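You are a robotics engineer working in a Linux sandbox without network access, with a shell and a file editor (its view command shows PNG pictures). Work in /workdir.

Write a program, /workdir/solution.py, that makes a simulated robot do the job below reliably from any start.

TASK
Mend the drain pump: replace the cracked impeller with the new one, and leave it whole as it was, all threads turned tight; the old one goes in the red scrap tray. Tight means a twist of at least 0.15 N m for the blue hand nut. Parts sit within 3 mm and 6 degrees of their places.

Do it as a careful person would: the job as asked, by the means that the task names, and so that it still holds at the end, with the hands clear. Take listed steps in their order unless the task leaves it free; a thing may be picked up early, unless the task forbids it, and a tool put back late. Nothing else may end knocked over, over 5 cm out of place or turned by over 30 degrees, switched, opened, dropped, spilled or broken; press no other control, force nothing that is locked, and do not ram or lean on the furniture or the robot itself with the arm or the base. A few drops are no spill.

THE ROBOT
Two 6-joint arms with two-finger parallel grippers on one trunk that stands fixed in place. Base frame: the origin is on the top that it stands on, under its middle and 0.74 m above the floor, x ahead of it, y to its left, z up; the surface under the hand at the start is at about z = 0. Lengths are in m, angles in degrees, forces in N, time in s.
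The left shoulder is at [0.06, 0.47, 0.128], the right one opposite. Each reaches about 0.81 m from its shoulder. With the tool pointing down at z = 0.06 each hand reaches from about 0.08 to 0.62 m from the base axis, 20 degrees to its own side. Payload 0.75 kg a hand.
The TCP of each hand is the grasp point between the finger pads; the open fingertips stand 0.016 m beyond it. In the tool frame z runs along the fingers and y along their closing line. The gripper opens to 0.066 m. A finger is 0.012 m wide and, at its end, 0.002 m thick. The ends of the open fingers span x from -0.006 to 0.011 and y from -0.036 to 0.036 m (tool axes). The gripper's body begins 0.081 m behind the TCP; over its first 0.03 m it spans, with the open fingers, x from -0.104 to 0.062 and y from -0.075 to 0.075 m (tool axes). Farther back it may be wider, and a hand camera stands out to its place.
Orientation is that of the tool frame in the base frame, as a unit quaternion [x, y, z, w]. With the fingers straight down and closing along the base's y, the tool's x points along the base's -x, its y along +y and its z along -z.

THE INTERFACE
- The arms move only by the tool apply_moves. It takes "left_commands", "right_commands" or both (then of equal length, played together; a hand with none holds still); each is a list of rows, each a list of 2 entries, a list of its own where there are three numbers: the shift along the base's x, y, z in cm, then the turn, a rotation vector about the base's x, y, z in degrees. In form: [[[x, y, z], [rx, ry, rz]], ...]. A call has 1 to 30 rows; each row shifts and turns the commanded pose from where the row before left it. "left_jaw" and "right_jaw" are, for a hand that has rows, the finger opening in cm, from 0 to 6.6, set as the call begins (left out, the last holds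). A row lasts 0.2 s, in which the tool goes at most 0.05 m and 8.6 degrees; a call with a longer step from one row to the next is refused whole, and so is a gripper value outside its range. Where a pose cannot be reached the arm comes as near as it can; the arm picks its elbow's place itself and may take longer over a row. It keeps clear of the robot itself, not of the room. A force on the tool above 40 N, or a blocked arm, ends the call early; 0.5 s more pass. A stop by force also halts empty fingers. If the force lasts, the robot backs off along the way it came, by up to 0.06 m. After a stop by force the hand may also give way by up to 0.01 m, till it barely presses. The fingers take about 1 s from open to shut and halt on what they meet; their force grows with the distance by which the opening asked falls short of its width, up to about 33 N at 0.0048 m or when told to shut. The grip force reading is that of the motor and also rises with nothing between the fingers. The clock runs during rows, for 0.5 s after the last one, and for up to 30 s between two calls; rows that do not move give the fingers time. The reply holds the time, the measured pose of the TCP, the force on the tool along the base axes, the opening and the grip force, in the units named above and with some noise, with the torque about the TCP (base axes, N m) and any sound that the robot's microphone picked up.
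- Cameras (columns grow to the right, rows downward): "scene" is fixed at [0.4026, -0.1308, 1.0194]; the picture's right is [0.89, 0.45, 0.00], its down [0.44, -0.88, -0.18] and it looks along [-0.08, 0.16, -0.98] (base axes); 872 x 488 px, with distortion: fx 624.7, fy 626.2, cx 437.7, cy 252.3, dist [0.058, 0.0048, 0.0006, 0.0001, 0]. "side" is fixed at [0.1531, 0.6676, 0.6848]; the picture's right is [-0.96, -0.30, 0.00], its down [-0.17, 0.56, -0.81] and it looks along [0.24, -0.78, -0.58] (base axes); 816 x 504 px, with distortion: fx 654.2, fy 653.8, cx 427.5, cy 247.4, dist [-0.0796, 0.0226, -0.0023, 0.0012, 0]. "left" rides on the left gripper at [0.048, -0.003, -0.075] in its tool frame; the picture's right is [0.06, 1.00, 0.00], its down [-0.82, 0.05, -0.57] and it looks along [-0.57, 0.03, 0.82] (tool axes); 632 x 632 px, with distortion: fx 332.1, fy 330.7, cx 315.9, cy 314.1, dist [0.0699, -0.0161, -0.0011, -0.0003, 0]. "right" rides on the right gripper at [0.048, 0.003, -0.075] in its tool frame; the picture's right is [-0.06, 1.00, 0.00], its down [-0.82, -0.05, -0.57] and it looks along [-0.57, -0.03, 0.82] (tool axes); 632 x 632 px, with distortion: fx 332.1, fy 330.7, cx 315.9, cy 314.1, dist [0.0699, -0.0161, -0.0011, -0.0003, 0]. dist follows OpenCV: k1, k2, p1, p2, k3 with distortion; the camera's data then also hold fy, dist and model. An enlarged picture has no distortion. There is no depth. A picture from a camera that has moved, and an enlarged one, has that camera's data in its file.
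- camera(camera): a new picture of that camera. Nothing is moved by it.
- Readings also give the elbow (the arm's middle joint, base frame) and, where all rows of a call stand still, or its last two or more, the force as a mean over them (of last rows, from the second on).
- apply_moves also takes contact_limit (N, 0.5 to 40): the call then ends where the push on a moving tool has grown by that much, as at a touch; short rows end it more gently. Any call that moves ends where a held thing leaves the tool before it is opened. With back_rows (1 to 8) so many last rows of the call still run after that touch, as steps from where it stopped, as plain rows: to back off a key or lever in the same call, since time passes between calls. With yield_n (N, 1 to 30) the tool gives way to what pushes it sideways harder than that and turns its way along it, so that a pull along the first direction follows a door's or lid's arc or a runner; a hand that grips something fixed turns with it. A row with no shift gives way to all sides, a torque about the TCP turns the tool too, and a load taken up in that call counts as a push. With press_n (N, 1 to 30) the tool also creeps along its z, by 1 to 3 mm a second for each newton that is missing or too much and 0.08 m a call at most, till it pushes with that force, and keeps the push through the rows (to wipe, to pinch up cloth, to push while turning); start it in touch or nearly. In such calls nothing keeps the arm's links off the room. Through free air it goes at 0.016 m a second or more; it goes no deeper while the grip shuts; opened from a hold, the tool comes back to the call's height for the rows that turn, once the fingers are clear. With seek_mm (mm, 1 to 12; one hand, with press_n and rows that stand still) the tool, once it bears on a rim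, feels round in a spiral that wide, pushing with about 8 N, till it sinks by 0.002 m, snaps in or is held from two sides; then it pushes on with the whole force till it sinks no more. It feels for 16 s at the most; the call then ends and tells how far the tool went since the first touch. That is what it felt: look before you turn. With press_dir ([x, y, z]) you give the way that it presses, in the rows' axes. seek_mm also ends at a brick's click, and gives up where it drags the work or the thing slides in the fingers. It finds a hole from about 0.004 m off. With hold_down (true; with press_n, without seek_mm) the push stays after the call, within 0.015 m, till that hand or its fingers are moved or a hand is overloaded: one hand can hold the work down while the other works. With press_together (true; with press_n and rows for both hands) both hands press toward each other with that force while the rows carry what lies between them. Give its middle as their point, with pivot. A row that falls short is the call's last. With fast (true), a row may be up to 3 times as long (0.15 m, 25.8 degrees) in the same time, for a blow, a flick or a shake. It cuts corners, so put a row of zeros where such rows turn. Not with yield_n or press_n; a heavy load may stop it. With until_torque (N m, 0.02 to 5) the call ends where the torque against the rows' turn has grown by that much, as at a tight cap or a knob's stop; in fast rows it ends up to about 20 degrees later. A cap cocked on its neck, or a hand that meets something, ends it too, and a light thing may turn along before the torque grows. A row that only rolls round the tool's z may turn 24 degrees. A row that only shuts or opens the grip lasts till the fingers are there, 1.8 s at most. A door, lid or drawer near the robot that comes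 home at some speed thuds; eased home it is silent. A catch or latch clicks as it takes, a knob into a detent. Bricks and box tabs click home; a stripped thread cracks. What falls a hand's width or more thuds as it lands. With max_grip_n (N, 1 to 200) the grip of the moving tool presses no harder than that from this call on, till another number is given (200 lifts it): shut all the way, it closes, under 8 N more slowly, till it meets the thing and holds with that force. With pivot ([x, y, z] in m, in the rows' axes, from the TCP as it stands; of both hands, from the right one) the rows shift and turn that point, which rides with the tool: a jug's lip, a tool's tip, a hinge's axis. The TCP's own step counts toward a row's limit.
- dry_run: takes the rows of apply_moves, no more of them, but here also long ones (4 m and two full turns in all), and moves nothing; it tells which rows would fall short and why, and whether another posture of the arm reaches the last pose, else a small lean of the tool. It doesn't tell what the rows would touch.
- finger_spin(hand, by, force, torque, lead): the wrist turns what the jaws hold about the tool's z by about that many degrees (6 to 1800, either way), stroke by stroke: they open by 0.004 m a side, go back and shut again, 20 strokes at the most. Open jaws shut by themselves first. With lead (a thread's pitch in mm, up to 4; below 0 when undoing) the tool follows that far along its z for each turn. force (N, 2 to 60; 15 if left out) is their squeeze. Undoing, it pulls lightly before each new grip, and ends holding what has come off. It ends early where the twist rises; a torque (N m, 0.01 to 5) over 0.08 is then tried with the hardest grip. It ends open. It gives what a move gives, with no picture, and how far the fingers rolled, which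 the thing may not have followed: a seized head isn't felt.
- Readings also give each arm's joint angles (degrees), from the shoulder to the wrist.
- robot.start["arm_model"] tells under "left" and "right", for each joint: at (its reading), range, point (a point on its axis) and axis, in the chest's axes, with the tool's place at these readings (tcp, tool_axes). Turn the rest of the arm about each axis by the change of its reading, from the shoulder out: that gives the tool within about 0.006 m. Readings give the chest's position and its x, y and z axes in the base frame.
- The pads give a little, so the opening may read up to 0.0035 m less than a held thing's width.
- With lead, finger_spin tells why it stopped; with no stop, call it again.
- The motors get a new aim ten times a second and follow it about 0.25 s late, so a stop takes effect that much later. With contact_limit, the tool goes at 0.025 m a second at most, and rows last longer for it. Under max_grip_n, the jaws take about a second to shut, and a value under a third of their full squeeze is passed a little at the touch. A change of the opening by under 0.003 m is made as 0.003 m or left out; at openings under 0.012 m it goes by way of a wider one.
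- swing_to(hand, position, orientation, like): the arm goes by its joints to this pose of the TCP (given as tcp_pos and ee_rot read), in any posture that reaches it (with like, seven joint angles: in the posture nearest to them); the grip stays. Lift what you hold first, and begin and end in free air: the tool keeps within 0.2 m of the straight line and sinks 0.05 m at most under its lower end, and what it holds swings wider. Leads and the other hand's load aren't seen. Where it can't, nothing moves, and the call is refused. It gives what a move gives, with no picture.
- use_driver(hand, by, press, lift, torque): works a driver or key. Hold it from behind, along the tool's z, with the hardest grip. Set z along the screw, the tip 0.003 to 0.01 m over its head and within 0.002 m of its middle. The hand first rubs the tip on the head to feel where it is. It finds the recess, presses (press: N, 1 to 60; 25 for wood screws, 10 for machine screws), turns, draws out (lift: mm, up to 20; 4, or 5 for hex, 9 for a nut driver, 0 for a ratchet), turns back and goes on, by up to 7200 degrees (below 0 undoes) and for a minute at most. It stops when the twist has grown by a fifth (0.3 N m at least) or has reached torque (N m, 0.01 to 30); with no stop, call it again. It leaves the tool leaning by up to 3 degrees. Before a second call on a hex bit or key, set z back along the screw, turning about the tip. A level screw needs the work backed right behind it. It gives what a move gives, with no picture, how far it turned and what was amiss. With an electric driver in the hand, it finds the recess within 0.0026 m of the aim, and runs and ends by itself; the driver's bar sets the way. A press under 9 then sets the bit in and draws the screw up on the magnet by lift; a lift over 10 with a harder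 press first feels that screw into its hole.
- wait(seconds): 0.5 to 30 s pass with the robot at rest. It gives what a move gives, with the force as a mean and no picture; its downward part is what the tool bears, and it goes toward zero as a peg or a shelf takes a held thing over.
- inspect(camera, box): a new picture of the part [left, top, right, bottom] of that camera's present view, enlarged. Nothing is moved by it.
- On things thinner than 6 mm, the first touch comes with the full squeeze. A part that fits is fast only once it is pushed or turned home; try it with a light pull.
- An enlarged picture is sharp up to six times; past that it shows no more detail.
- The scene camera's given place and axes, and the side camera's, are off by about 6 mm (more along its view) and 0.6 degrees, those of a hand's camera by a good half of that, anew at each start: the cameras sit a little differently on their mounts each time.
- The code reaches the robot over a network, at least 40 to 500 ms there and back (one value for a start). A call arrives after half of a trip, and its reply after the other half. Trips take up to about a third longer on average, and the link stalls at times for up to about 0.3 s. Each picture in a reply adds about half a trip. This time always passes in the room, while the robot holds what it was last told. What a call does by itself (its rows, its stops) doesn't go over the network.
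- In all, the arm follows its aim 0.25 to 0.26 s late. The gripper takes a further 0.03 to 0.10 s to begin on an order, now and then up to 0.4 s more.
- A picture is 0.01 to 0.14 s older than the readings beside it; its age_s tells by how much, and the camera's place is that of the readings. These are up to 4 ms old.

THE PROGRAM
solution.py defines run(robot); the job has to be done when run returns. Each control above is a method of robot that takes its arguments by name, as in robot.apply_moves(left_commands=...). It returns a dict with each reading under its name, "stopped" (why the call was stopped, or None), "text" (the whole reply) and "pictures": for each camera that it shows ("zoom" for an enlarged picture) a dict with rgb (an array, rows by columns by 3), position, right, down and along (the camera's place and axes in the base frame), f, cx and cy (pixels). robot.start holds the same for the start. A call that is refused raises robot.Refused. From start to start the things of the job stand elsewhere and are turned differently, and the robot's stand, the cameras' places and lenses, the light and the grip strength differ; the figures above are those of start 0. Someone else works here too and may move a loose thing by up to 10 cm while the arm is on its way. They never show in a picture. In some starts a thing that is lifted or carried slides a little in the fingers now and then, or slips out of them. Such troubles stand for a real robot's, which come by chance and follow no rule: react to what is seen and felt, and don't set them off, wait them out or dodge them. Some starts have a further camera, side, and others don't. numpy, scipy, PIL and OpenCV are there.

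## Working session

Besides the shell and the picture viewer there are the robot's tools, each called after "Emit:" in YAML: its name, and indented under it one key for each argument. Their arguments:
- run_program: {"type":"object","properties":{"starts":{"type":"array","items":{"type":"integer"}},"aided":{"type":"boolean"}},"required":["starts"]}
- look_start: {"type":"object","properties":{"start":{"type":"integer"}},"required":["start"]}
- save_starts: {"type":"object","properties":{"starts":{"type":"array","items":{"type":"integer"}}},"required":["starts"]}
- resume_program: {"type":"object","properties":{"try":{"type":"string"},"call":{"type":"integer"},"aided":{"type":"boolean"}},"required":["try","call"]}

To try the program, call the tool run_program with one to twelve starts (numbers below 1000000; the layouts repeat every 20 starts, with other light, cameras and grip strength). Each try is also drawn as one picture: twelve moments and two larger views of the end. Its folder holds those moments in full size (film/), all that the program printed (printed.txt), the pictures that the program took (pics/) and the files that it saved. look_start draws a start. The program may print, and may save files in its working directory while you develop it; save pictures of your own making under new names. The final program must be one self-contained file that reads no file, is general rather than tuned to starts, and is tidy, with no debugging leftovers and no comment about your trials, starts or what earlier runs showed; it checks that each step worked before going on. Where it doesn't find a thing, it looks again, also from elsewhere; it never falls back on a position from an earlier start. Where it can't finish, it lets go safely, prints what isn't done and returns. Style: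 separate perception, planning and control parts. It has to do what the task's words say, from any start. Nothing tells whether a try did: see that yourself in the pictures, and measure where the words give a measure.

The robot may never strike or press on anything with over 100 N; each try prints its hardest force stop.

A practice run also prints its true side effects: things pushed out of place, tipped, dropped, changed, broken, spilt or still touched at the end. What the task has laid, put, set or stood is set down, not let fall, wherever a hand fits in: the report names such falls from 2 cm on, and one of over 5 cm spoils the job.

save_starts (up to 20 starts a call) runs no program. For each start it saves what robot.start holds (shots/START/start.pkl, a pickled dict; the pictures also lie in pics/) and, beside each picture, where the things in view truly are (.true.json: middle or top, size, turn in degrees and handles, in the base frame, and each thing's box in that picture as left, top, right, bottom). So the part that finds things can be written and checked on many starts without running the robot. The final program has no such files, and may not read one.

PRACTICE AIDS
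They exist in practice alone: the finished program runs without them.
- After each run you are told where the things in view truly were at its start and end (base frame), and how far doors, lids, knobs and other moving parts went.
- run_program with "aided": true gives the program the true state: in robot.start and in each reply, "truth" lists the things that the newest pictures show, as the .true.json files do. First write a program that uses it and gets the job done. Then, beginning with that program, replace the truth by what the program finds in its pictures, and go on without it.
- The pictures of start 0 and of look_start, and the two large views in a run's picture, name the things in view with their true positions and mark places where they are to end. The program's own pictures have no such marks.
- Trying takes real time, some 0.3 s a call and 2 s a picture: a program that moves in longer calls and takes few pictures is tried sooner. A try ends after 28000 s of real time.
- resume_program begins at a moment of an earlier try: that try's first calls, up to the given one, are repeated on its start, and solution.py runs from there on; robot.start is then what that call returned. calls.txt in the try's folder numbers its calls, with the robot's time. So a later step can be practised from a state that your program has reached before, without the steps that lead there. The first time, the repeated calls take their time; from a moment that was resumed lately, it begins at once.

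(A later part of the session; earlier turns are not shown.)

```bash
cd /workdir; cat src/34_parts.py src/40_planning.py
```

```text
# ======================================================================================
# Perception: the parts, and what is known of the bench
# ======================================================================================

@dataclass(eq=False)
class Part:
    name: str
    shape: Shape
    colour: Callable
    radius: float       # of the patch that it makes, seen from above
    grip_height: float  # of the TCP over its underside
    grip_width: float
    seat: np.ndarray    # its place in the pump's frame
    mouth: float        # the height in the pump at which it begins to slide onto its place
    period: float       # the turn after which it looks the same; 0 if it is round
    thread: float = 0.0  # how far over its seat its thread takes hold
    fitted: bool = True
    pose: np.ndarray = None

    @property
    def opening(self):
        return self.grip_width + 16

    def turned(self, pose, spacing):
        """The pose in all the headings that look different."""
        return [pose @ turn(z=angle) for angle in np.arange(0, max(self.period, 1), spacing)]


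class Bench:
    """Where the pump, its parts and the other things stand."""

    def __init__(self):
        self.nuts = [Part("hand nut", NUT, is_blue, 13.5, 23.5, 27, seat, 118.3, 0, 7) for seat in NUT_SEATS]
        self.cover = Part("cover", COVER, is_grey, 38, 55, 27, COVER_SEAT, 118.3, 180)
        self.sieve = Part("sieve", SIEVE, is_green, 35, 26, 33, SIEVE_SEAT, 94, 0)
        self.old_impeller = Part("cracked impeller", IMPELLER, is_brown, 26, 27, 15, IMPELLER_SEAT, 98.3, 60)
        self.new_impeller = Part("new impeller", IMPELLER, is_white, 26, 27, 15, IMPELLER_SEAT, 98.3, 60, 0, False)
        self.parts = [*self.nuts, self.cover, self.sieve, self.old_impeller, self.new_impeller]
        self.pump = self.tray = self.leaflet = self.bare = None

    def place_pump(self, pose):
        self.pump = pose
        for part in self.parts:
            if part.fitted:
                part.pose = pose @ part.seat

    def pump_bodies(self, but=None):
        """The pump with the parts that are in it, in its own frame."""
        return alone(PUMP) + [(part.shape, inverse(self.pump) @ part.pose)
                              for part in self.parts if part.fitted and part is not but]

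    def bodies(self, but=None):
        bodies = [TRUNK, self.leaflet, (PUMP, self.pump), (TRAY, self.tray)]
        bodies += [(part.shape, part.pose) for part in self.parts if part is not but]
        return [body for body in bodies if body is not None and body[1] is not None]

    def clearance(self, points, but=None):
        """The least distance from the points to the table or to anything on it."""
        return min(points[:, 2].min(), *[shape.distance(transform(inverse(pose), points))
                                         for shape, pose in self.bodies(but)])


def calibrate_eye(view, opening):
    """The camera's true pose on the tool, from where the fingers show; None if they don't show clearly."""
    guesses = [shift(*view.camera[:3, 2] * depth) @ view.tool for depth in (-8, -4, 0, 4, 8)]
    background = view.only(lambda red, blue, light: light > -1)
    background.screens = []
    match = search(background, alone(finger_edges(opening)), guesses, (5, 5, 5, 0.6, 0.6, 0.6), reach=40, keep=5)
    return inverse(match.pose) @ view.camera if match.quality > 0.93 else None


def match_part(view, part, guess, spread, reach):
    """The best match for a part near the guess, in any heading."""
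    return search(view.only(part.colour), alone(part.shape), part.turned(guess, 7.5), spread, reach, keep=4)


def match_held(view, part, held):
    """The best match, in the tool's frame, for a part that may have slid or swivelled between the fingers."""
    into_tool = inverse(view.tool)
    view = view.only(part.colour)
    view.camera, view.screens = into_tool @ view.camera, [(shape, into_tool @ pose) for shape, pose in view.screens]
    guesses = [shift(z=depth + 8) @ turn(y=swivel) @ shift(z=-8) @ centred(held)
               for depth, swivel in product((0, -2, 2), (0, -5, 5))]
    return search(view, alone(part.shape), guesses, (3, 0.6, 3, 0.3, 2, 4), reach=24, keep=5)


def centred(held):
    """A pose in the tool's frame as the flat fingers force it: the part's axis midway between them."""
    level = turn(x=np.degrees(np.arcsin(-held[1, 2])) * np.sign(-held[2, 2])) @ held
    return placed(level, held[:3, 3] * (1, 0, 1))


def stray_places(view, bench, part):
    """Patches of a part's colour that no other thing on the bench accounts for."""
    eye, height = view.camera[:3, 3], part.shape.corners[:, 2].mean()
    places = patches(view, part.colour, part.radius, height)
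    return [place for place in places if not any(
        shape.hides(transform(inverse(pose), eye), transform(inverse(pose), place[None, :3, 3]), 4)[0]
        for shape, pose in bench.bodies(but=part))]


def match_pump(view, bodies, pump):
    """The pump's match in a hand's view: near where it is expected, or else wherever the arm's errors allow."""
    match = search(view, bodies, [pump], (6, 6, 6, 2, 2, 3), reach=24)
    if match.quality > 0.65:
        return match
    tcp = view.tool[:3, 3]
    guesses = [shift(*tcp) @ shift(z=rise) @ turn(x, y, z) @ shift(*-tcp) @ pump
               for rise, x, y, z in product((-5, 5), (-3, 0, 3), (-3, 0, 3), (-8, -4, 0, 4, 8))]
    wide = search(view, bodies, guesses, (12, 12, 10, 3, 3, 4), reach=110, keep=8)
    return max(match, wide, fit(view, bodies, wide.pose, (12, 12, 10, 3, 3, 4)), key=lambda match: match.quality)
# ======================================================================================
# Planning: postures, grasps and paths
# ======================================================================================

MOVING_JOINTS = [0, 1, 3, 4, 5, 6]  # the third of the seven readings belongs to no joint
ROLL_LIMIT = 162.0                  # how far the last joint is used, either way


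class Arm:
    """The kinematics of one arm."""

    def __init__(self, model, chest):
        self.start = np.array(model["at"])[MOVING_JOINTS]
        self.ranges = np.array(model["range"])[MOVING_JOINTS] + (6, -6)
        self.points = 1000 * (np.array(model["point"])[MOVING_JOINTS] + chest)
        self.axes = unit(np.array(model["axis"])[MOVING_JOINTS])
        self.tool = from_axes(model["tool_axes"], 1000 * np.add(model["tcp"], chest))
        self.shoulder, elbow, wrist = self.points[[1, 2, 4]]
        self.reach = np.linalg.norm(elbow - self.shoulder) + np.linalg.norm(wrist - elbow) - 7
        self.wrist = transform(inverse(self.tool), wrist)
        self.roll_sign = np.sign(self.axes[5] @ self.tool[:3, 2])

    def links(self, joints):
        links = np.tile(np.eye(4), (6, 1, 1))
        links[:, :3, :3] = Rotation.from_rotvec(self.axes * (joints - self.start)[:, None], degrees=True).as_matrix()
        links[:, :3, 3] = self.points - np.einsum("nij,nj->ni", links[:, :3, :3], self.points)
        return np.array(list(accumulate(links, np.matmul)))

    def pose(self, joints):
        return self.links(joints)[-1] @ self.tool

    def solve(self, pose, joints):
        """The joint angles for a pose, starting from the given ones."""
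        for _ in range(40):
            links = self.links(joints)
            reached = links[-1] @ self.tool
            miss = np.hstack(step_between(reached, pose))
            if np.abs(miss).max() < 1e-3:
                break
            axes = np.einsum("nij,nj->ni", links[:, :3, :3], self.axes)
            points = np.einsum("nij,nj->ni", links[:, :3, :3], self.points) + links[:, :3, 3]
            slopes = np.c_[np.radians(np.cross(axes, reached[:3, 3] - points)), axes]
            step = np.linalg.solve(slopes @ slopes.T + 1e-3 * np.eye(6), slopes @ miss)
            joints = joints + step * min(1, 20 / np.abs(step).max())
        return joints

    def stretch(self, pose):
        return np.linalg.norm(transform(pose, self.wrist) - self.shoulder)

    def posture(self, pose):
        """The joint angles for a pose, or None if the arm can't take it up with ease."""
        if self.stretch(pose) > self.reach or np.linalg.norm(pose[:2, 3] - self.shoulder[:2]) < 200:
            return None
        joints = wrap(self.solve(pose, self.start))
        in_range = ((self.ranges[:, 0] < joints) & (joints < self.ranges[:, 1])).all()
        reached = np.abs(self.pose(joints) - pose).max() < 0.1
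        return joints if in_range and reached and joints[4] > 12 else None

    def raised(self, joints, height):
        """The posture with the tool lifted to a height, and drawn in as far as the arm's length asks."""
        pose = self.pose(joints)
        pose = shift(z=max(0, height - pose[2, 3])) @ pose
        outward = transform(pose, self.wrist) - self.shoulder
        excess = np.linalg.norm(outward[:2]) - np.sqrt(max(self.reach ** 2 - outward[2] ** 2, 0))
        return self.solve(shift(*-unit(outward[:2]) * max(0, excess)) @ pose, joints)

    def sweep(self, postures, stride=30.0):
        """Evenly spaced postures along straight moves of the joints."""
        path = []
        for start, end in zip(postures, postures[1:]):
            length = np.linalg.norm(self.pose(end)[:3, 3] - self.pose(start)[:3, 3])
            count = int(max(1, np.ceil(length / stride), np.ceil(np.abs(end - start).max() / 7)))
            path += [start + (end - start) * (k + 1) / count for k in range(count)]
        return path


@dataclass
class Plan:
    """How a part gets from where it is to its goal."""
    hand: object
    hold: np.ndarray  # the tool's pose in the part's frame
    goal: np.ndarray


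def hold_on(part, angle, lean):
    """The tool's pose in a part's frame, leaning about the line along which the fingers close."""
    return turn(z=angle) @ shift(z=part.grip_height - 8) @ turn(y=lean) @ shift(z=8) @ DOWN


def headroom(bench, part, pose):
    """How far a part is lifted straight up from a pose: clear of the pump, or till the fingers clear the table's things."""
    return part.mouth + 6 - pose[2, 3] if pose[2, 3] > 60 else 45.0


def awkwardness(arm, tool):
    return 0.1 * max(0, arm.stretch(tool) - 520) + 0.04 * abs(heading(tool @ DOWN))


def workable(bench, arm, part, pose, hold):
    """Whether the arm can lift a part from a pose, or lower it there, with the gripper clear of everything."""
    tools = [shift(z=height) @ pose @ hold for height in (headroom(bench, part, pose), 0)]
    if any(arm.posture(tool) is None for tool in tools):
        return False
    points = gripper_points(part.opening)
    return bench.clearance(np.vstack([transform(tool, points) for tool in tools]), but=part) > 6


def plan_transfer(bench, hands, part, goals, leans):
    """The easiest way to take a part to one of the goals; `goals` gives those for an arm, the best first."""
    options = []
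    for hand in hands:
        ends = goals(hand.arm)
        for lean, angle in product(leans, range(0, 360, 15)):
            hold = hold_on(part, angle - heading(part.pose), lean)
            if hand.arm.stretch(part.pose @ hold) < hand.arm.reach:
                cost = 0.5 * abs(lean) + awkwardness(hand.arm, part.pose @ hold)
                options += [(cost + awkwardness(hand.arm, goal @ hold) + 0.01 * rank, Plan(hand, hold, goal))
                            for rank, goal in enumerate(ends) if hand.arm.stretch(goal @ hold) < hand.arm.reach]
    verdicts = {}

    def works(hand, pose, hold):
        key = hand.side, (pose @ hold).round(2).tobytes()
        if key not in verdicts:
            verdicts[key] = workable(bench, hand.arm, part, pose, hold)
        return verdicts[key]

    for _, plan in sorted(options, key=lambda option: option[0]):
        if works(plan.hand, part.pose, plan.hold) and works(plan.hand, plan.goal, plan.hold):
            return plan
    return None


def free_spots(bench, arms, part, count=8):
    """Places on the bare table to set a part down, handy for the arms but away from other things, the best first."""
    upright = turn(z=heading(part.pose))
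    footprint = transform(upright, part.shape.corners[::2])
    usable = (mean_within(bench.bare, np.abs(footprint[:, :2]).max() + 15) > 0.9) & (GRID[..., 0] > 80)
    for arm in arms:
        distances = np.linalg.norm(GRID[..., :2] - arm.shoulder[:2], axis=2)
        usable &= (distances > 250) & (distances < 400 + 70 * len(arms))
    spots, bodies = [], [(shape, inverse(pose)) for shape, pose in bench.bodies(but=part)]
    for place in GRID[::10, ::10][usable[::10, ::10]]:
        gap = min(shape.distance(transform(into_shape, footprint + place)) for shape, into_shape in bodies)
        if gap > 25:
            cost = abs(apart(shift(*place), bench.pump) - 200) + 8 * max(0, 60 - gap)
            spots.append((cost, shift(*place) @ upright))
    return [spot for _, spot in sorted(spots, key=lambda spot: spot[0])[:count]]


def plan_path(bench, arm, start, end, points, load=None):
    """The lowest path to a posture over the end, on which the points, given in the tool's frame, stay clear."""
    for height in range(100, 380, 20):
        over_start, over_end = arm.raised(start, height), arm.raised(end, height)
        crossing = [over_start, *arm.sweep([over_start, over_end], stride=15)]
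        if bench.clearance(np.vstack([transform(arm.pose(joints), points) for joints in crossing]), load) > 20:
            break
    return arm.sweep([start, over_start, over_end])
```

```bash
cd /workdir; cat src/50_control.py
```

```text
# ======================================================================================
# Control: one hand
# ======================================================================================

PLAY = np.array([0.12, 1.1, 0.33, 0.08, 0.18, 0.12])  # how far each joint trails its aim through friction
SAG = np.array([0.0, -0.4, 0.1, 0.0, -0.7, 0.0])      # about how far above each joint its aim has to lie
NEAR_VIEW, WIDE_VIEW = (0.1, 0.03, 0.9, 0.83), (0, 0, 1, 1)


class Setback(Exception):
    """A step has not worked, and may be tried again."""


class Link:
    """The robot, with the latest of its readings."""

    def __init__(self, robot):
        self.robot, self.start, self.reply = robot, robot.start, robot.start

    def apply_moves(self, **arguments):
        try:
            self.reply = self.robot.apply_moves(**arguments)
        except self.robot.Refused as refusal:
            raise Setback(f"a move was refused ({refusal})") from refusal
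        return self.reply

    def look(self, camera, window=WIDE_VIEW):
        size = np.shape(self.start["pictures"][camera]["rgb"])[1::-1]
        box = np.round(np.multiply(window, size * 2)).astype(int).tolist()
        return View(self.robot.inspect(camera=camera, box=box)["pictures"]["zoom"])


class Hand:
    """Moves one arm to true poses, making up for its play, its sag and the error of its readings."""

    def __init__(self, link, side):
        self.link, self.side = link, side
        self.arm = Arm(link.start["arm_model"][side], np.array(link.start["chest position"]))
        self.aim = placed(DOWN, self.arm.pose(self.joints - (0, PLAY[1], 0, 0, 0, 0))[:3, 3])
        self.bias = SAG
        self.offset, self.lean_error, self.roll_error = np.zeros(3), np.eye(4), np.eye(4)
        self.given_eye = self.eye = inverse(self.read_pose) @ View(link.start["pictures"][side]).camera
        self.load = self.held = None  # the part in the fingers, and its pose in the tool's frame
        self.resting = False

    # ---- readings

    def reading(self, name):
        return np.array(self.link.reply[f"{self.side}_{name}"])

    @property
    def read_pose(self):
        return from_axes(Rotation.from_quat(self.reading("ee_rot")).as_matrix().T, 1000 * self.reading("tcp_pos"))

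    @property
    def joints(self):
        return self.arm.solve(self.read_pose, self.reading("joint angles")[MOVING_JOINTS])

    @property
    def opening(self):
        return 1000 * float(self.reading("gripper_width"))

    def grips(self, part):
        return abs(self.opening - part.grip_width + 1) < 3.5

    @property
    def pose(self):
        return self.true_pose(self.read_pose)

    def true_pose(self, read):
        return placed(self.lean_error @ read @ self.roll_error, read[:3, 3] + self.offset)

    def as_read(self, true):
        return placed(inverse(self.lean_error) @ true @ inverse(self.roll_error), true[:3, 3] - self.offset)

    # ---- the camera

    def look(self, window=NEAR_VIEW):
        view = self.link.look(self.side, window)
        self.attach(view, self.true_pose(view.camera @ inverse(self.given_eye)))
        return view

    def attach(self, view, tool):
        view.tool, view.camera, view.screens = tool, tool @ self.eye, [(fingers(self.opening), tool)]

    def correct(self, view, true):
        """Takes in that the tool truly stood at this pose when the view was taken."""
        read = self.as_read(view.tool)
        self.roll_error = turn(z=heading(inverse(read) @ true))
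        self.lean_error = placed(true @ inverse(read @ self.roll_error), np.zeros(3))
        self.offset = true[:3, 3] - read[:3, 3]
        self.attach(view, true)

    # ---- moves

    def send(self, aims, opening=None, **options):
        """Takes the commanded pose through the aims, in rows that are short enough."""
        if opening is not None:
            options[f"{self.side}_jaw"] = opening / 10
        rows, ends = [], [self.aim]
        for aim in aims:
            move, rotation = step_between(ends[-1], aim)
            pure_roll = np.linalg.norm(np.cross(rotation, aim[:3, 2])) < 0.05
            turn_limit = 23.5 if pure_roll else 8.4
            count = int(max(1, np.ceil(np.linalg.norm(move) / 48), np.ceil(np.linalg.norm(rotation) / turn_limit)))
            for left in range(count, 0, -1):
                move, rotation = step_between(ends[-1], aim)
                move, rotation = np.round(move / left, 1), np.round(rotation / left, 2)
                rows.append([(move / 10).round(2).tolist(), rotation.tolist()])
                ends.append(stepped(ends[-1], move, rotation))
        for first in range(0, len(rows), 30):
            reply = self.link.apply_moves(**{f"{self.side}_commands": rows[first:first + 30]}, **options)
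            self.aim = ends[min(first + 30, len(rows))]
            if "until_torque" in options and "torque grew" in (reply["stopped"] or ""):
                self.aim = self.aim @ turn(z=heading(inverse(self.aim) @ self.read_pose))
                return
            if reply["stopped"] or "out of reach" in reply["text"]:
                self.aim = self.read_pose
                raise Setback(f"the {self.side} hand was held up ({reply['stopped'] or 'out of reach'})")

    def lag(self):
        """How far each joint trails its aim, the bias apart."""
        joints = self.joints
        return self.arm.solve(self.aim, joints) - joints - self.bias

    def follow(self, path, learning=0.5, **options):
        """Moves through postures. Each joint's aim leads it by its play, in the way that it goes."""
        start = posture = self.joints
        lead, way, aims = np.clip(self.lag(), -0.6 * PLAY, 0.6 * PLAY), np.zeros(6), []
        for joints in path:
            moves = np.abs(joints - posture) > (0.05, 0.07, 0.1, 0.1, 0.1, 0.1)
            way = np.where(moves, np.sign(joints - posture), way)
            lead, posture = np.where(moves, way * PLAY, lead), np.where(moves, joints, posture)
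            aims.append(self.arm.pose(posture + lead + self.bias))
        self.send(aims, **options)
        lag, has_moved = self.lag(), (way != 0) & (np.abs(self.joints - start) > 0.1)
        self.bias = self.bias + learning * (lag - np.where(has_moved, way * PLAY, np.clip(lag, -0.7 * PLAY, 0.7 * PLAY)))

    def move(self, target, stride=25.0, **options):
        """Moves the tool along a straight line."""
        start, path = self.read_pose, [self.joints]
        move, rotation = step_between(start, self.as_read(target))
        count = int(max(1, np.ceil(np.linalg.norm(move) / stride), np.ceil(np.linalg.norm(rotation) / 6)))
        for share in np.linspace(0, 1, count + 1)[1:]:
            path.append(self.arm.solve(stepped(start, share * move, share * rotation), path[-1]))
        self.follow(path[1:], **options)

    def settle(self, target, aside=0.6, tries=6):
        """Moves to a pose, and corrects until the readings agree."""
        for _ in range(tries):
            move, rotation = step_between(self.pose, target)
            if np.linalg.norm(move[:2]) < aside and abs(move[2]) < 1.5 and np.linalg.norm(rotation) < 0.8:
                return
            self.move(target)

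    def travel(self, bench, target):
        """Goes to a pose over everything that stands in the way."""
        end = self.arm.posture(self.as_read(target))
        if end is None:
            end = wrap(self.arm.solve(self.as_read(target), self.arm.start))
        points = [gripper_points(self.opening), fingers(self.opening).corners]
        if self.load:
            points += [transform(self.held, np.vstack([self.load.shape.corners, self.load.shape.edges[::4, :3]]))]
        self.resting = False
        self.follow(plan_path(bench, self.arm, self.joints, end, np.vstack(points), self.load), learning=1)
        self.follow(self.arm.sweep([self.joints, end]))

    def rest(self, bench):
        if not self.resting:
            self.travel(bench, shift(self.arm.shoulder[0] + 230, self.arm.shoulder[1], 300) @ DOWN)
            self.resting = True

    def lift(self, height, **options):
        self.move(shift(z=height) @ self.pose, **options)

    def lower(self, target, step=4.0):
        """Goes down along the target's plumb line, at most to the target. Tells whether something stopped it."""
        height = self.pose[2, 3] - target[2, 3]
        while height > 0:
            height = max(0, height - step)
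            self.move(shift(z=height) @ target, learning=0)
            if self.pose[2, 3] - target[2, 3] - height > 5:
                return True
        return False

    def relax(self, **options):
        """Stops pushing against what the hand touches."""
        self.send([self.arm.pose(self.joints + self.bias)], **options)

    def set_jaws(self, opening, **options):
        self.send([self.aim], opening=opening, **options)

    @property
    def twist(self):
        """The last joint's angle, counted anticlockwise as seen from behind the hand."""
        return -self.arm.roll_sign * self.joints[5]

    def roll(self, angle, rise=0.0, rate=23.0, **options):
        """Turns the tool about its own axis, anticlockwise as seen from behind it."""
        shares = np.linspace(0, 1, int(abs(angle) / rate) + 2)[1:]
        self.send([shift(z=rise * share) @ self.aim @ turn(z=-angle * share) for share in shares], **options)
```

```bash
cd /workdir; cat src/60_job.py; cat dev/harness.py dev/build.py
```

```text
# ======================================================================================
# Control: the job
# ======================================================================================

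LEANS = (0, 8, -8, 16, -16, 24, -24, 32, -32)
STROKE_RISE = 0.9   # how far a nut travels in one full stroke of the wrist
TIGHT = 0.30        # N m as read: the 0.15 N m asked for, the wrist's friction and a margin


class Job:
    def __init__(self, robot):
        self.link, self.bench = Link(robot), Bench()
        self.hands = [Hand(self.link, "left"), Hand(self.link, "right")]
        self.scene_error = np.eye(4)

    # ---- looking

    def look_at_scene(self):
        for hand in self.hands:
            hand.rest(self.bench)
        view = self.link.look("scene")
        view.camera = self.scene_error @ view.camera
        return view

    def survey(self):
        bench = self.bench
        view = self.look_at_scene()
        for hand in self.hands:
            eye = calibrate_eye(hand.look(WIDE_VIEW), hand.opening)
            if eye is None:
                raise Setback("the fingers don't show clearly")
            hand.eye = eye
        bench.place_pump(levelled(find_pump(view)[0].pose))
        bench.tray, bench.leaflet = find_tray(view), find_leaflet(view)
        seen_at = bench.pump
        hand = min(self.hands, key=lambda hand: hand.arm.stretch(bench.pump @ DOWN))
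        hand.travel(bench, shift(*bench.pump[:2, 3], 195) @ DOWN)
        close = hand.look(WIDE_VIEW)
        guesses = [bench.pump @ turn(z=angle + flip) for angle in range(-9, 10, 3) for flip in (0, 180)]
        match = search(close, CLOSED_PUMP, guesses, (15, 15, 8, 2, 2, 6), reach=80, keep=6)
        if match.quality < 0.55:
            raise Setback("the pump isn't where the scene camera shows it")
        angle = heading(seen_at) + 180 * (abs(wrap(heading(match.pose) - heading(seen_at))) > 90)
        bench.place_pump(shift(*match.pose[:2, 3]) @ turn(z=angle))
        hand.correct(close, bench.pump @ inverse(match.pose) @ close.tool)
        self.scene_error = shift(*(bench.pump - seen_at)[:2, 3])
        view.camera = self.scene_error @ view.camera
        bench.tray, bench.leaflet, bench.bare = find_tray(view), find_leaflet(view), from_above(view, is_table)
        bench.new_impeller.pose = stray_places(view, bench, bench.new_impeller)[0]

    def take_bearings(self, hand, doubtful=None):
        """Corrects the hand's pose by a look at the pump, and the pose of what it holds."""
        bench, view = self.bench, hand.look()
        screened = view
        if hand.load:
            self.check_load(hand, view)
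            screened = view.behind((hand.load.shape, view.tool @ hand.held))
        if doubtful:
            screened = view.behind((doubtful.shape, doubtful.pose))
        bodies = bench.pump_bodies(but=doubtful)
        match = search(screened, bodies, [bench.pump], (6, 6, 6, 2, 2, 3), reach=24)
        if match.quality < 0.7:
            guesses = [shift(z=height) @ bench.pump @ turn(z=angle) for angle in range(-6, 7, 3) for height in (-5, 0, 5)]
            match = search(screened, bodies, guesses, (8, 8, 8, 2, 2, 4), reach=70, keep=5)
        if match.quality < 0.5:
            raise Setback("the pump doesn't show clearly")
        hand.correct(view, bench.pump @ inverse(match.pose) @ view.tool)
        return view

    def check_load(self, hand, view):
        part = hand.load
        if not hand.grips(part):
            raise Setback(f"the {part.name} isn't in the hand")
        match = match_held(view, part, hand.held)
        if match.quality > 0.4:
            hand.held = match.pose

    def spot(self, hand, part, reach):
        """Finds a part that stands on the table in the hand's view."""
        view = hand.look().behind(*self.bench.bodies(but=part))
        match = match_part(view, part, part.pose, (10, 10, 4, 1, 1, 6), reach)
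        if match.quality < 0.5:
            part.pose = None
            raise Setback(f"the {part.name} isn't where it was")
        turned = wrap(heading(match.pose) - heading(part.pose), part.period) if part.period else 0
        part.pose = shift(*match.pose[:3, 3]) @ turn(z=heading(part.pose) + turned)

    def check_seated(self, hand, part, goal):
        view = self.take_bearings(hand, doubtful=part).behind(*self.bench.bodies(but=part))
        guesses = [shift(z=height) @ part.pose for height in (0, 3, 6, -3)]
        match = search(view.only(part.colour), alone(part.shape), guesses, (1, 1, 4, 2, 2, 3), reach=6, keep=4)
        if match.quality < 0.4:
            part.pose, part.fitted = None, False
            raise Setback(f"the {part.name} isn't in the pump")
        part.pose = match.pose
        if match.pose[2, 3] - goal[2, 3] > 2.4 or tilt(match.pose) > 4:
            raise Setback(f"the {part.name} doesn't sit on its place")

    def search_for(self, part):
        view = self.look_at_scene()
        places = stray_places(view, self.bench, part)
        if not places:
            raise Setback(f"the {part.name} is nowhere to be seen")
        part.pose = places[0]

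    # ---- handling

    def plan(self, part, goals):
        leans = (0,) if part.thread and part.fitted else LEANS
        plan = plan_transfer(self.bench, self.hands, part, goals, leans)
        if plan is None:
            raise Setback(f"no hand can take the {part.name} to its place")
        for hand in self.hands:
            if hand is not plan.hand:
                hand.rest(self.bench)
        return plan

    def reach_for(self, part, goals):
        """Brings the open fingers round a part, in a way that lets them take it to one of the goals."""
        if part.pose is None:
            self.search_for(part)
        for _ in range(3):
            plan, expected = self.plan(part, goals), part.pose
            hand = plan.hand
            hand.travel(self.bench, shift(z=max(25, headroom(self.bench, part, expected))) @ expected @ plan.hold)
            hand.set_jaws(part.opening)
            self.sight(hand, part, reach=60)
            if apart(part.pose, expected) < 12 and abs(heading(inverse(expected) @ part.pose)) < 10:
                break
        hand.settle(shift(z=20) @ part.pose @ plan.hold, aside=1.5)
        hand.move(part.pose @ plan.hold)
        self.sight(hand, part, reach=24)
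        hand.settle(part.pose @ plan.hold, aside=0.8)
        return plan

    def sight(self, hand, part, reach):
        if part.fitted:
            self.take_bearings(hand)
        else:
            self.spot(hand, part, reach)

    def grip(self, hand, part):
        hand.set_jaws(0)
        hand.relax()
        if not hand.grips(part):
            raise Setback(f"the fingers didn't close on the {part.name}")

    def fetch(self, part, goals):
        """Picks a part up, and returns the hand that holds it and its goal."""
        plan = self.reach_for(part, goals)
        hand = plan.hand
        if part.thread and part.fitted:
            self.unscrew(hand, part)
        else:
            self.grip(hand, part)
        hand.load, hand.held = part, centred(inverse(hand.pose) @ part.pose)
        lifted = shift(z=headroom(self.bench, part, part.pose)) @ part.pose
        part.pose, part.fitted = None, False
        hand.move(lifted @ inverse(hand.held), stride=8)
        self.check_load(hand, hand.look())
        if part.thread:
            hand.held = hand.held @ turn(z=-heading(plan.hold @ hand.held))
        return hand, plan.goal

    def let_go(self, hand):
        hand.relax()
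        part, hand.load = hand.load, None
        part.pose = hand.pose @ hand.held
        hand.set_jaws(part.opening)

    def set_down(self, hand, goal):
        part = hand.load
        hand.travel(self.bench, shift(z=25) @ goal @ inverse(hand.held))
        self.check_load(hand, hand.look())
        hand.move(shift(z=8) @ goal @ inverse(hand.held))
        if not hand.lower(shift(z=-18) @ goal @ inverse(hand.held)):
            raise Setback(f"the {part.name} doesn't meet the table")
        self.let_go(hand)
        part.pose = levelled(part.pose)
        hand.lift(45)
        self.spot(hand, part, reach=24)

    def insert(self, hand, goal):
        """Slides the held part onto its place in the pump."""
        part = hand.load
        above = shift(z=part.mouth + 3 - goal[2, 3]) @ goal
        hand.travel(self.bench, shift(z=6) @ above @ inverse(hand.held))
        for _ in range(8):
            for _ in range(4):
                self.take_bearings(hand)
                move, rotation = step_between(hand.pose @ hand.held, above)
                if np.linalg.norm(move[:2]) < 0.6 and abs(move[2]) < 2 and np.linalg.norm(rotation[:2]) < 1.5:
                    break
                hand.settle(above @ inverse(hand.held), aside=0.4)
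            hand.lower(shift(z=-8) @ goal @ inverse(hand.held))
            self.take_bearings(hand)
            if (hand.pose @ hand.held)[2, 3] < goal[2, 3] + (5 if part.thread else 2.4):
                return
            hand.relax()
            hand.move(above @ inverse(hand.held))
        raise Setback(f"the {part.name} doesn't go onto its place")

    # ---- the nuts

    def wind_back(self, hand, nut, twist):
        """Opens the fingers, turns the hand to the start of a stroke and takes hold of the nut again."""
        hand.set_jaws(nut.opening)
        hand.roll(twist - hand.twist)
        hand.settle(nut.pose @ hold_on(nut, heading(hand.pose @ DOWN) - heading(nut.pose), 0), aside=1.0, tries=4)
        self.grip(hand, nut)

    def follow_thread(self, nut, rise):
        seat = self.bench.pump @ nut.seat
        nut.pose = shift(z=np.clip(nut.pose[2, 3] + rise - seat[2, 3], 0, nut.thread)) @ seat

    def unscrew(self, hand, nut):
        """Turns a nut stroke by stroke, until it follows a light pull."""
        for _ in range(14):
            self.wind_back(hand, nut, -ROLL_LIMIT)
            hand.roll(ROLL_LIMIT - hand.twist, rise=STROKE_RISE)
            self.follow_thread(nut, STROKE_RISE)
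            before = hand.pose[2, 3]
            hand.lift(5, learning=0)
            if hand.pose[2, 3] - before > 2.5:
                self.follow_thread(nut, nut.thread)
                nut.pose = shift(z=hand.pose[2, 3] - before) @ nut.pose
                return
            hand.relax()
        raise Setback("a nut doesn't come off")

    def screw_on(self, hand, nut):
        """Turns a nut stroke by stroke, and in small steps at the end, until the wrist reads a tight twist."""
        for _ in range(14):
            self.follow_thread(nut, -STROKE_RISE)
            self.wind_back(hand, nut, ROLL_LIMIT)
            hand.lift(-2, learning=0)
            hand.roll(-ROLL_LIMIT - hand.twist, rise=-STROKE_RISE, rate=8, until_torque=0.12)
            for _ in range(24):
                if hand.twist < 5 - ROLL_LIMIT:
                    break
                hand.roll(-3)
                if hand.reading("wrist_torque")[2] >= TIGHT:
                    hand.relax()
                    return
            hand.relax()
        raise Setback("a nut doesn't come tight")

    # ---- steps

    def take_off(self, part):
        self.set_down(*self.fetch(part, lambda arm: free_spots(self.bench, [arm], part)))

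    def scrap(self, part):
        spots = [self.bench.tray @ shift(z=TRAY_FLOOR) @ turn(z=angle) for angle in range(0, 360, 30)]
        self.set_down(*self.fetch(part, lambda arm: spots))

    def put_on(self, part):
        seat = self.bench.pump @ shift(z=part.thread) @ part.seat
        goals = [seat @ turn(z=angle) for angle in range(0, 360, 15 if part.thread else part.period or 360)]
        hand, goal = self.fetch(part, lambda arm: goals)
        self.insert(hand, goal)
        self.let_go(hand)
        part.fitted = True
        hand.lift(20)
        self.check_seated(hand, part, goal)

    def tighten(self, nut):
        self.follow_thread(nut, 0)
        hand = self.reach_for(nut, lambda arm: [nut.pose]).hand
        twist = hand.twist
        self.screw_on(hand, nut)
        hand.set_jaws(nut.opening)
        hand.roll(twist - hand.twist)
        hand.lift(20)
        self.check_seated(hand, nut, self.bench.pump @ nut.seat)

    def stand_clear(self):
        for hand in self.hands:
            hand.rest(self.bench)

    # ---- setbacks

    def recover(self):
        """Frees the hands: what they still hold is set down."""
        for hand in self.hands:
            if hand.load and hand.grips(hand.load):
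                part = hand.load
                part.pose = hand.pose @ hand.held
                spots = free_spots(self.bench, [hand.arm], part)
                part.pose = None
                self.set_down(hand, spots[0])
            elif not hand.resting:
                hand.load = None
                hand.relax()
                hand.set_jaws(max(hand.opening, 43))
                hand.lift(30)

    def attempt(self, step, *arguments):
        for _ in range(5):
            try:
                return step(*arguments)
            except Setback as setback:
                print(f"Trying again: {setback}.")
                self.recover()
        raise Setback("too many setbacks")

    def steps(self):
        bench = self.bench
        return [(self.survey, ()),
                *[(self.take_off, (part,)) for part in (*bench.nuts, bench.cover, bench.sieve)],
                (self.scrap, (bench.old_impeller,)),
                *[(self.put_on, (part,)) for part in (bench.new_impeller, bench.sieve, bench.cover)],
                *[(step, (nut,)) for nut in bench.nuts for step in (self.put_on, self.tighten)],
                (self.stand_clear, ())]


def run(robot):
    job = Job(robot)
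    for step, arguments in job.steps():
        job.attempt(step, *arguments)
# ---------------- development harness (appended to the program by dev/build.py) ----------------
import pickle as _pk, io as _io, os as _os, time as _time, traceback as _tb, functools as _ft
np.set_printoptions(linewidth=220,suppress=True,precision=1)
class _Bot:
    def __init__(s,r): s.r=r; s.start=r.start; s.Refused=r.Refused; s.n=0; s.t=r.start.get('time',0); s.truth=None; s.last=r.start
    def __getattr__(s,k):
        f=getattr(s.r,k)
        def g(**a):
            s.n+=1; r=f(**a); s.t=r.get('time',s.t); s.truth=r.get('truth',s.truth); s.last=r
            if r.get('stopped'): _p('STOP',r['stopped'])
            if 'sound' in r['text'].lower() or 'heard' in r['text'].lower(): _p('SOUND',[l for l in r['text'].splitlines() if 'sound' in l.lower() or 'heard' in l.lower()])
            return r
        return g
_B=None; _depth=[0]; _views=[0]
_log=open('log.txt','w',buffering=1); _print=print
def _p(*a): _print(f'{_B.n:4d} {_B.t:6.1f}'+'  '*_depth[0],*a,file=_log)
def print(*a,**k):
    _p('!!',*a); _print(_B.n,*[str(x)[:600 if 'File' in str(x) else 130] for x in a],**k)
    if 'Trying' in str(a[:1]) and _B.start.get('truth'): _truth()
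def _sh(T): return 'None' if T is None else f'{np.round(T[:3,3],1)} r{np.round(turn_of(T),1)}'
def _hs(T): return f'{np.round(T[:3,3],1)} lean{np.round(np.degrees(T[:2,2]),1)} yaw{heading(T@DOWN):.0f}'
class _P(_pk.Pickler):
    def persistent_id(s,o):
        if o is _B: return '_B'
        if isinstance(o,(type,Shape)) or callable(o):
            for k,v in globals().items():
                if v is o and not k.startswith('_'): return k
class _U(_pk.Unpickler):
    def persistent_load(s,k): return globals()[k]
def _dump(o,f):
    with open(f,'wb') as h: _P(h).dump(o)
def _wrap(owner,name,before=None,after=None,indent=False):
    f=getattr(owner,name) if owner else globals()[name]
    @_ft.wraps(f)
    def g(*a,**k):
        if before: before(*a,**k)
        _depth[0]+=indent
        try: r=f(*a,**k)
        finally: _depth[0]-=indent
        if after: after(r,*a,**k)
        return r
    if owner: setattr(owner,name,g)
    else: globals()[name]=g
def _searched(m,view,bodies,guesses,spread,reach=30,keep=3):
    names={id(v):k for k,v in globals().items() if isinstance(v,Shape)}
    d=step_between(guesses[0],m.pose); _p(f'search#{_views[0]}',names.get(id(bodies[0][0]),'?'),len(bodies),f'q={m.quality:.2f} n={m.samples} d',d[0],d[1],'at',m.pose[:3,3])
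    _dump(dict(rgb=view.rgb.astype(np.uint8),focal=view.focal,centre=view.centre,camera=view.camera,tool=getattr(view,'tool',None),screens=view.screens,bodies=bodies,guesses=guesses,spread=spread,reach=reach,keep=keep,match=m),f's{_views[0]:03d}.pkl'); _views[0]+=1
_wrap(None,'search',after=_searched)
_wrap(None,'plan_transfer',after=lambda p,b,h,part,*a:_p('plan',p and (p.hand.side,_hs(part.pose@p.hold),'->',_hs(p.goal@p.hold))))
_wrap(Hand,'correct',after=lambda r,h,*a:_p('corr',h.offset,turn_of(h.lean_error),round(turn_of(h.roll_error)[2],1),'at',_hs(h.pose),'held '+_sh(DOWN@h.held) if h.load else ''))
_wrap(Hand,'travel',after=lambda r,h,b,t,**k:_p('travel',h.side,_hs(t),'miss',step_between(t,h.pose)[0],'bias',h.bias))
_wrap(Hand,'settle',after=lambda r,h,t,**k:_p('settle miss',*step_between(t,h.pose)))
def _moved(r,h,t,**k):
    if k.get('learning')==0: _p('  step miss',step_between(t,h.pose)[0],'z',round(h.pose[2,3],1),'F',h.reading('contact_force'))
_wrap(Hand,'move',after=_moved)
_wrap(Hand,'roll',after=lambda r,h,a,**k:_p('roll',round(a),_hs(h.pose),'F',h.reading('contact_force'),'T',h.reading('wrist_torque').tolist(),'w',round(h.opening,1)))
for _n,_f in list(vars(Job).items()):
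    if callable(_f) and not _n.startswith('_') and _n not in('steps','attempt','wind_back','grip','plan','take_bearings','check_load','spot','sight','follow_thread'):
        _wrap(Job,_n,before=lambda j,*a,_n=_n,**k:_p('>',_n,*[x.name if isinstance(x,Part) else f'{x.side} w={x.opening:.1f}' for x in a if isinstance(x,(Part,Hand))]),indent=True)
def _truth(only=''):
    r=_B.inspect(camera='scene',box=[0,0,800,480])
    _p('TRUTH',[(t['name'][-8:],[round(1e3*x) for x in t['centre']],t['yaw'],t['tilt']) for t in r.get('truth',[]) if 'centre' in t and only in t['name'] and 'leaf' not in t['name']])
_run=run
def run(robot):
    global _B
    _B=_Bot(robot)
    if RESUME:
        job,_B.n=_U(open(f'/workdir/runs/{RESUME[0]}/job{RESUME[1]}.pkl','rb')).load(); first=RESUME[1]
        before=[h.read_pose for h in job.hands]; job.link.reply=_B.wait(seconds=0.5)
        for h,was in zip(job.hands,before):
            if np.abs(h.read_pose-was)[:3,3].max()>(8 if h.resting else 3): return print('RESUME DIVERGED',h.side,_sh(was),_sh(h.read_pose))
    else: job,first=Job(_B),0
    try:
        if 'experiment' in globals(): return experiment(job)
        for i,(step,arguments) in enumerate(job.steps()):
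            if i<first: continue
            _dump((job,_B.n),f'job{i}.pkl'); _p(f'=== step {i}')
            if i>=UNTIL: break
            job.attempt(step,*arguments)
        else: print('DONE')
    except Exception: print(''.join(l for l in _tb.format_exc().splitlines(True) if 'File' in l and ', in g' not in l)[-500:],_tb.format_exc()[-200:])
"""build.py final | build.py dev [run step] [until=N] [exp=file]"""
import sys,glob
src='\n\n'.join(open(f).read() for f in sorted(glob.glob('/workdir/src/*.py')))
if sys.argv[1]=='dev':
    kw=dict(a.split('=') for a in sys.argv[2:] if '=' in a); pos=[a for a in sys.argv[2:] if '=' not in a]
    src+=f"\n\nRESUME={(pos[0],int(pos[1])) if pos else None}\nUNTIL={kw.get('until',99)}\n"+open('/workdir/dev/harness.py').read()
    if 'exp' in kw: src+=open(kw['exp']).read()
    if pos: print([l for l in open(f'/workdir/runs/{pos[0]}/log.txt') if f'=== step {pos[1]}\n' in l])
open('/workdir/solution.py','w').write(src); compile(src,'s','exec')
```

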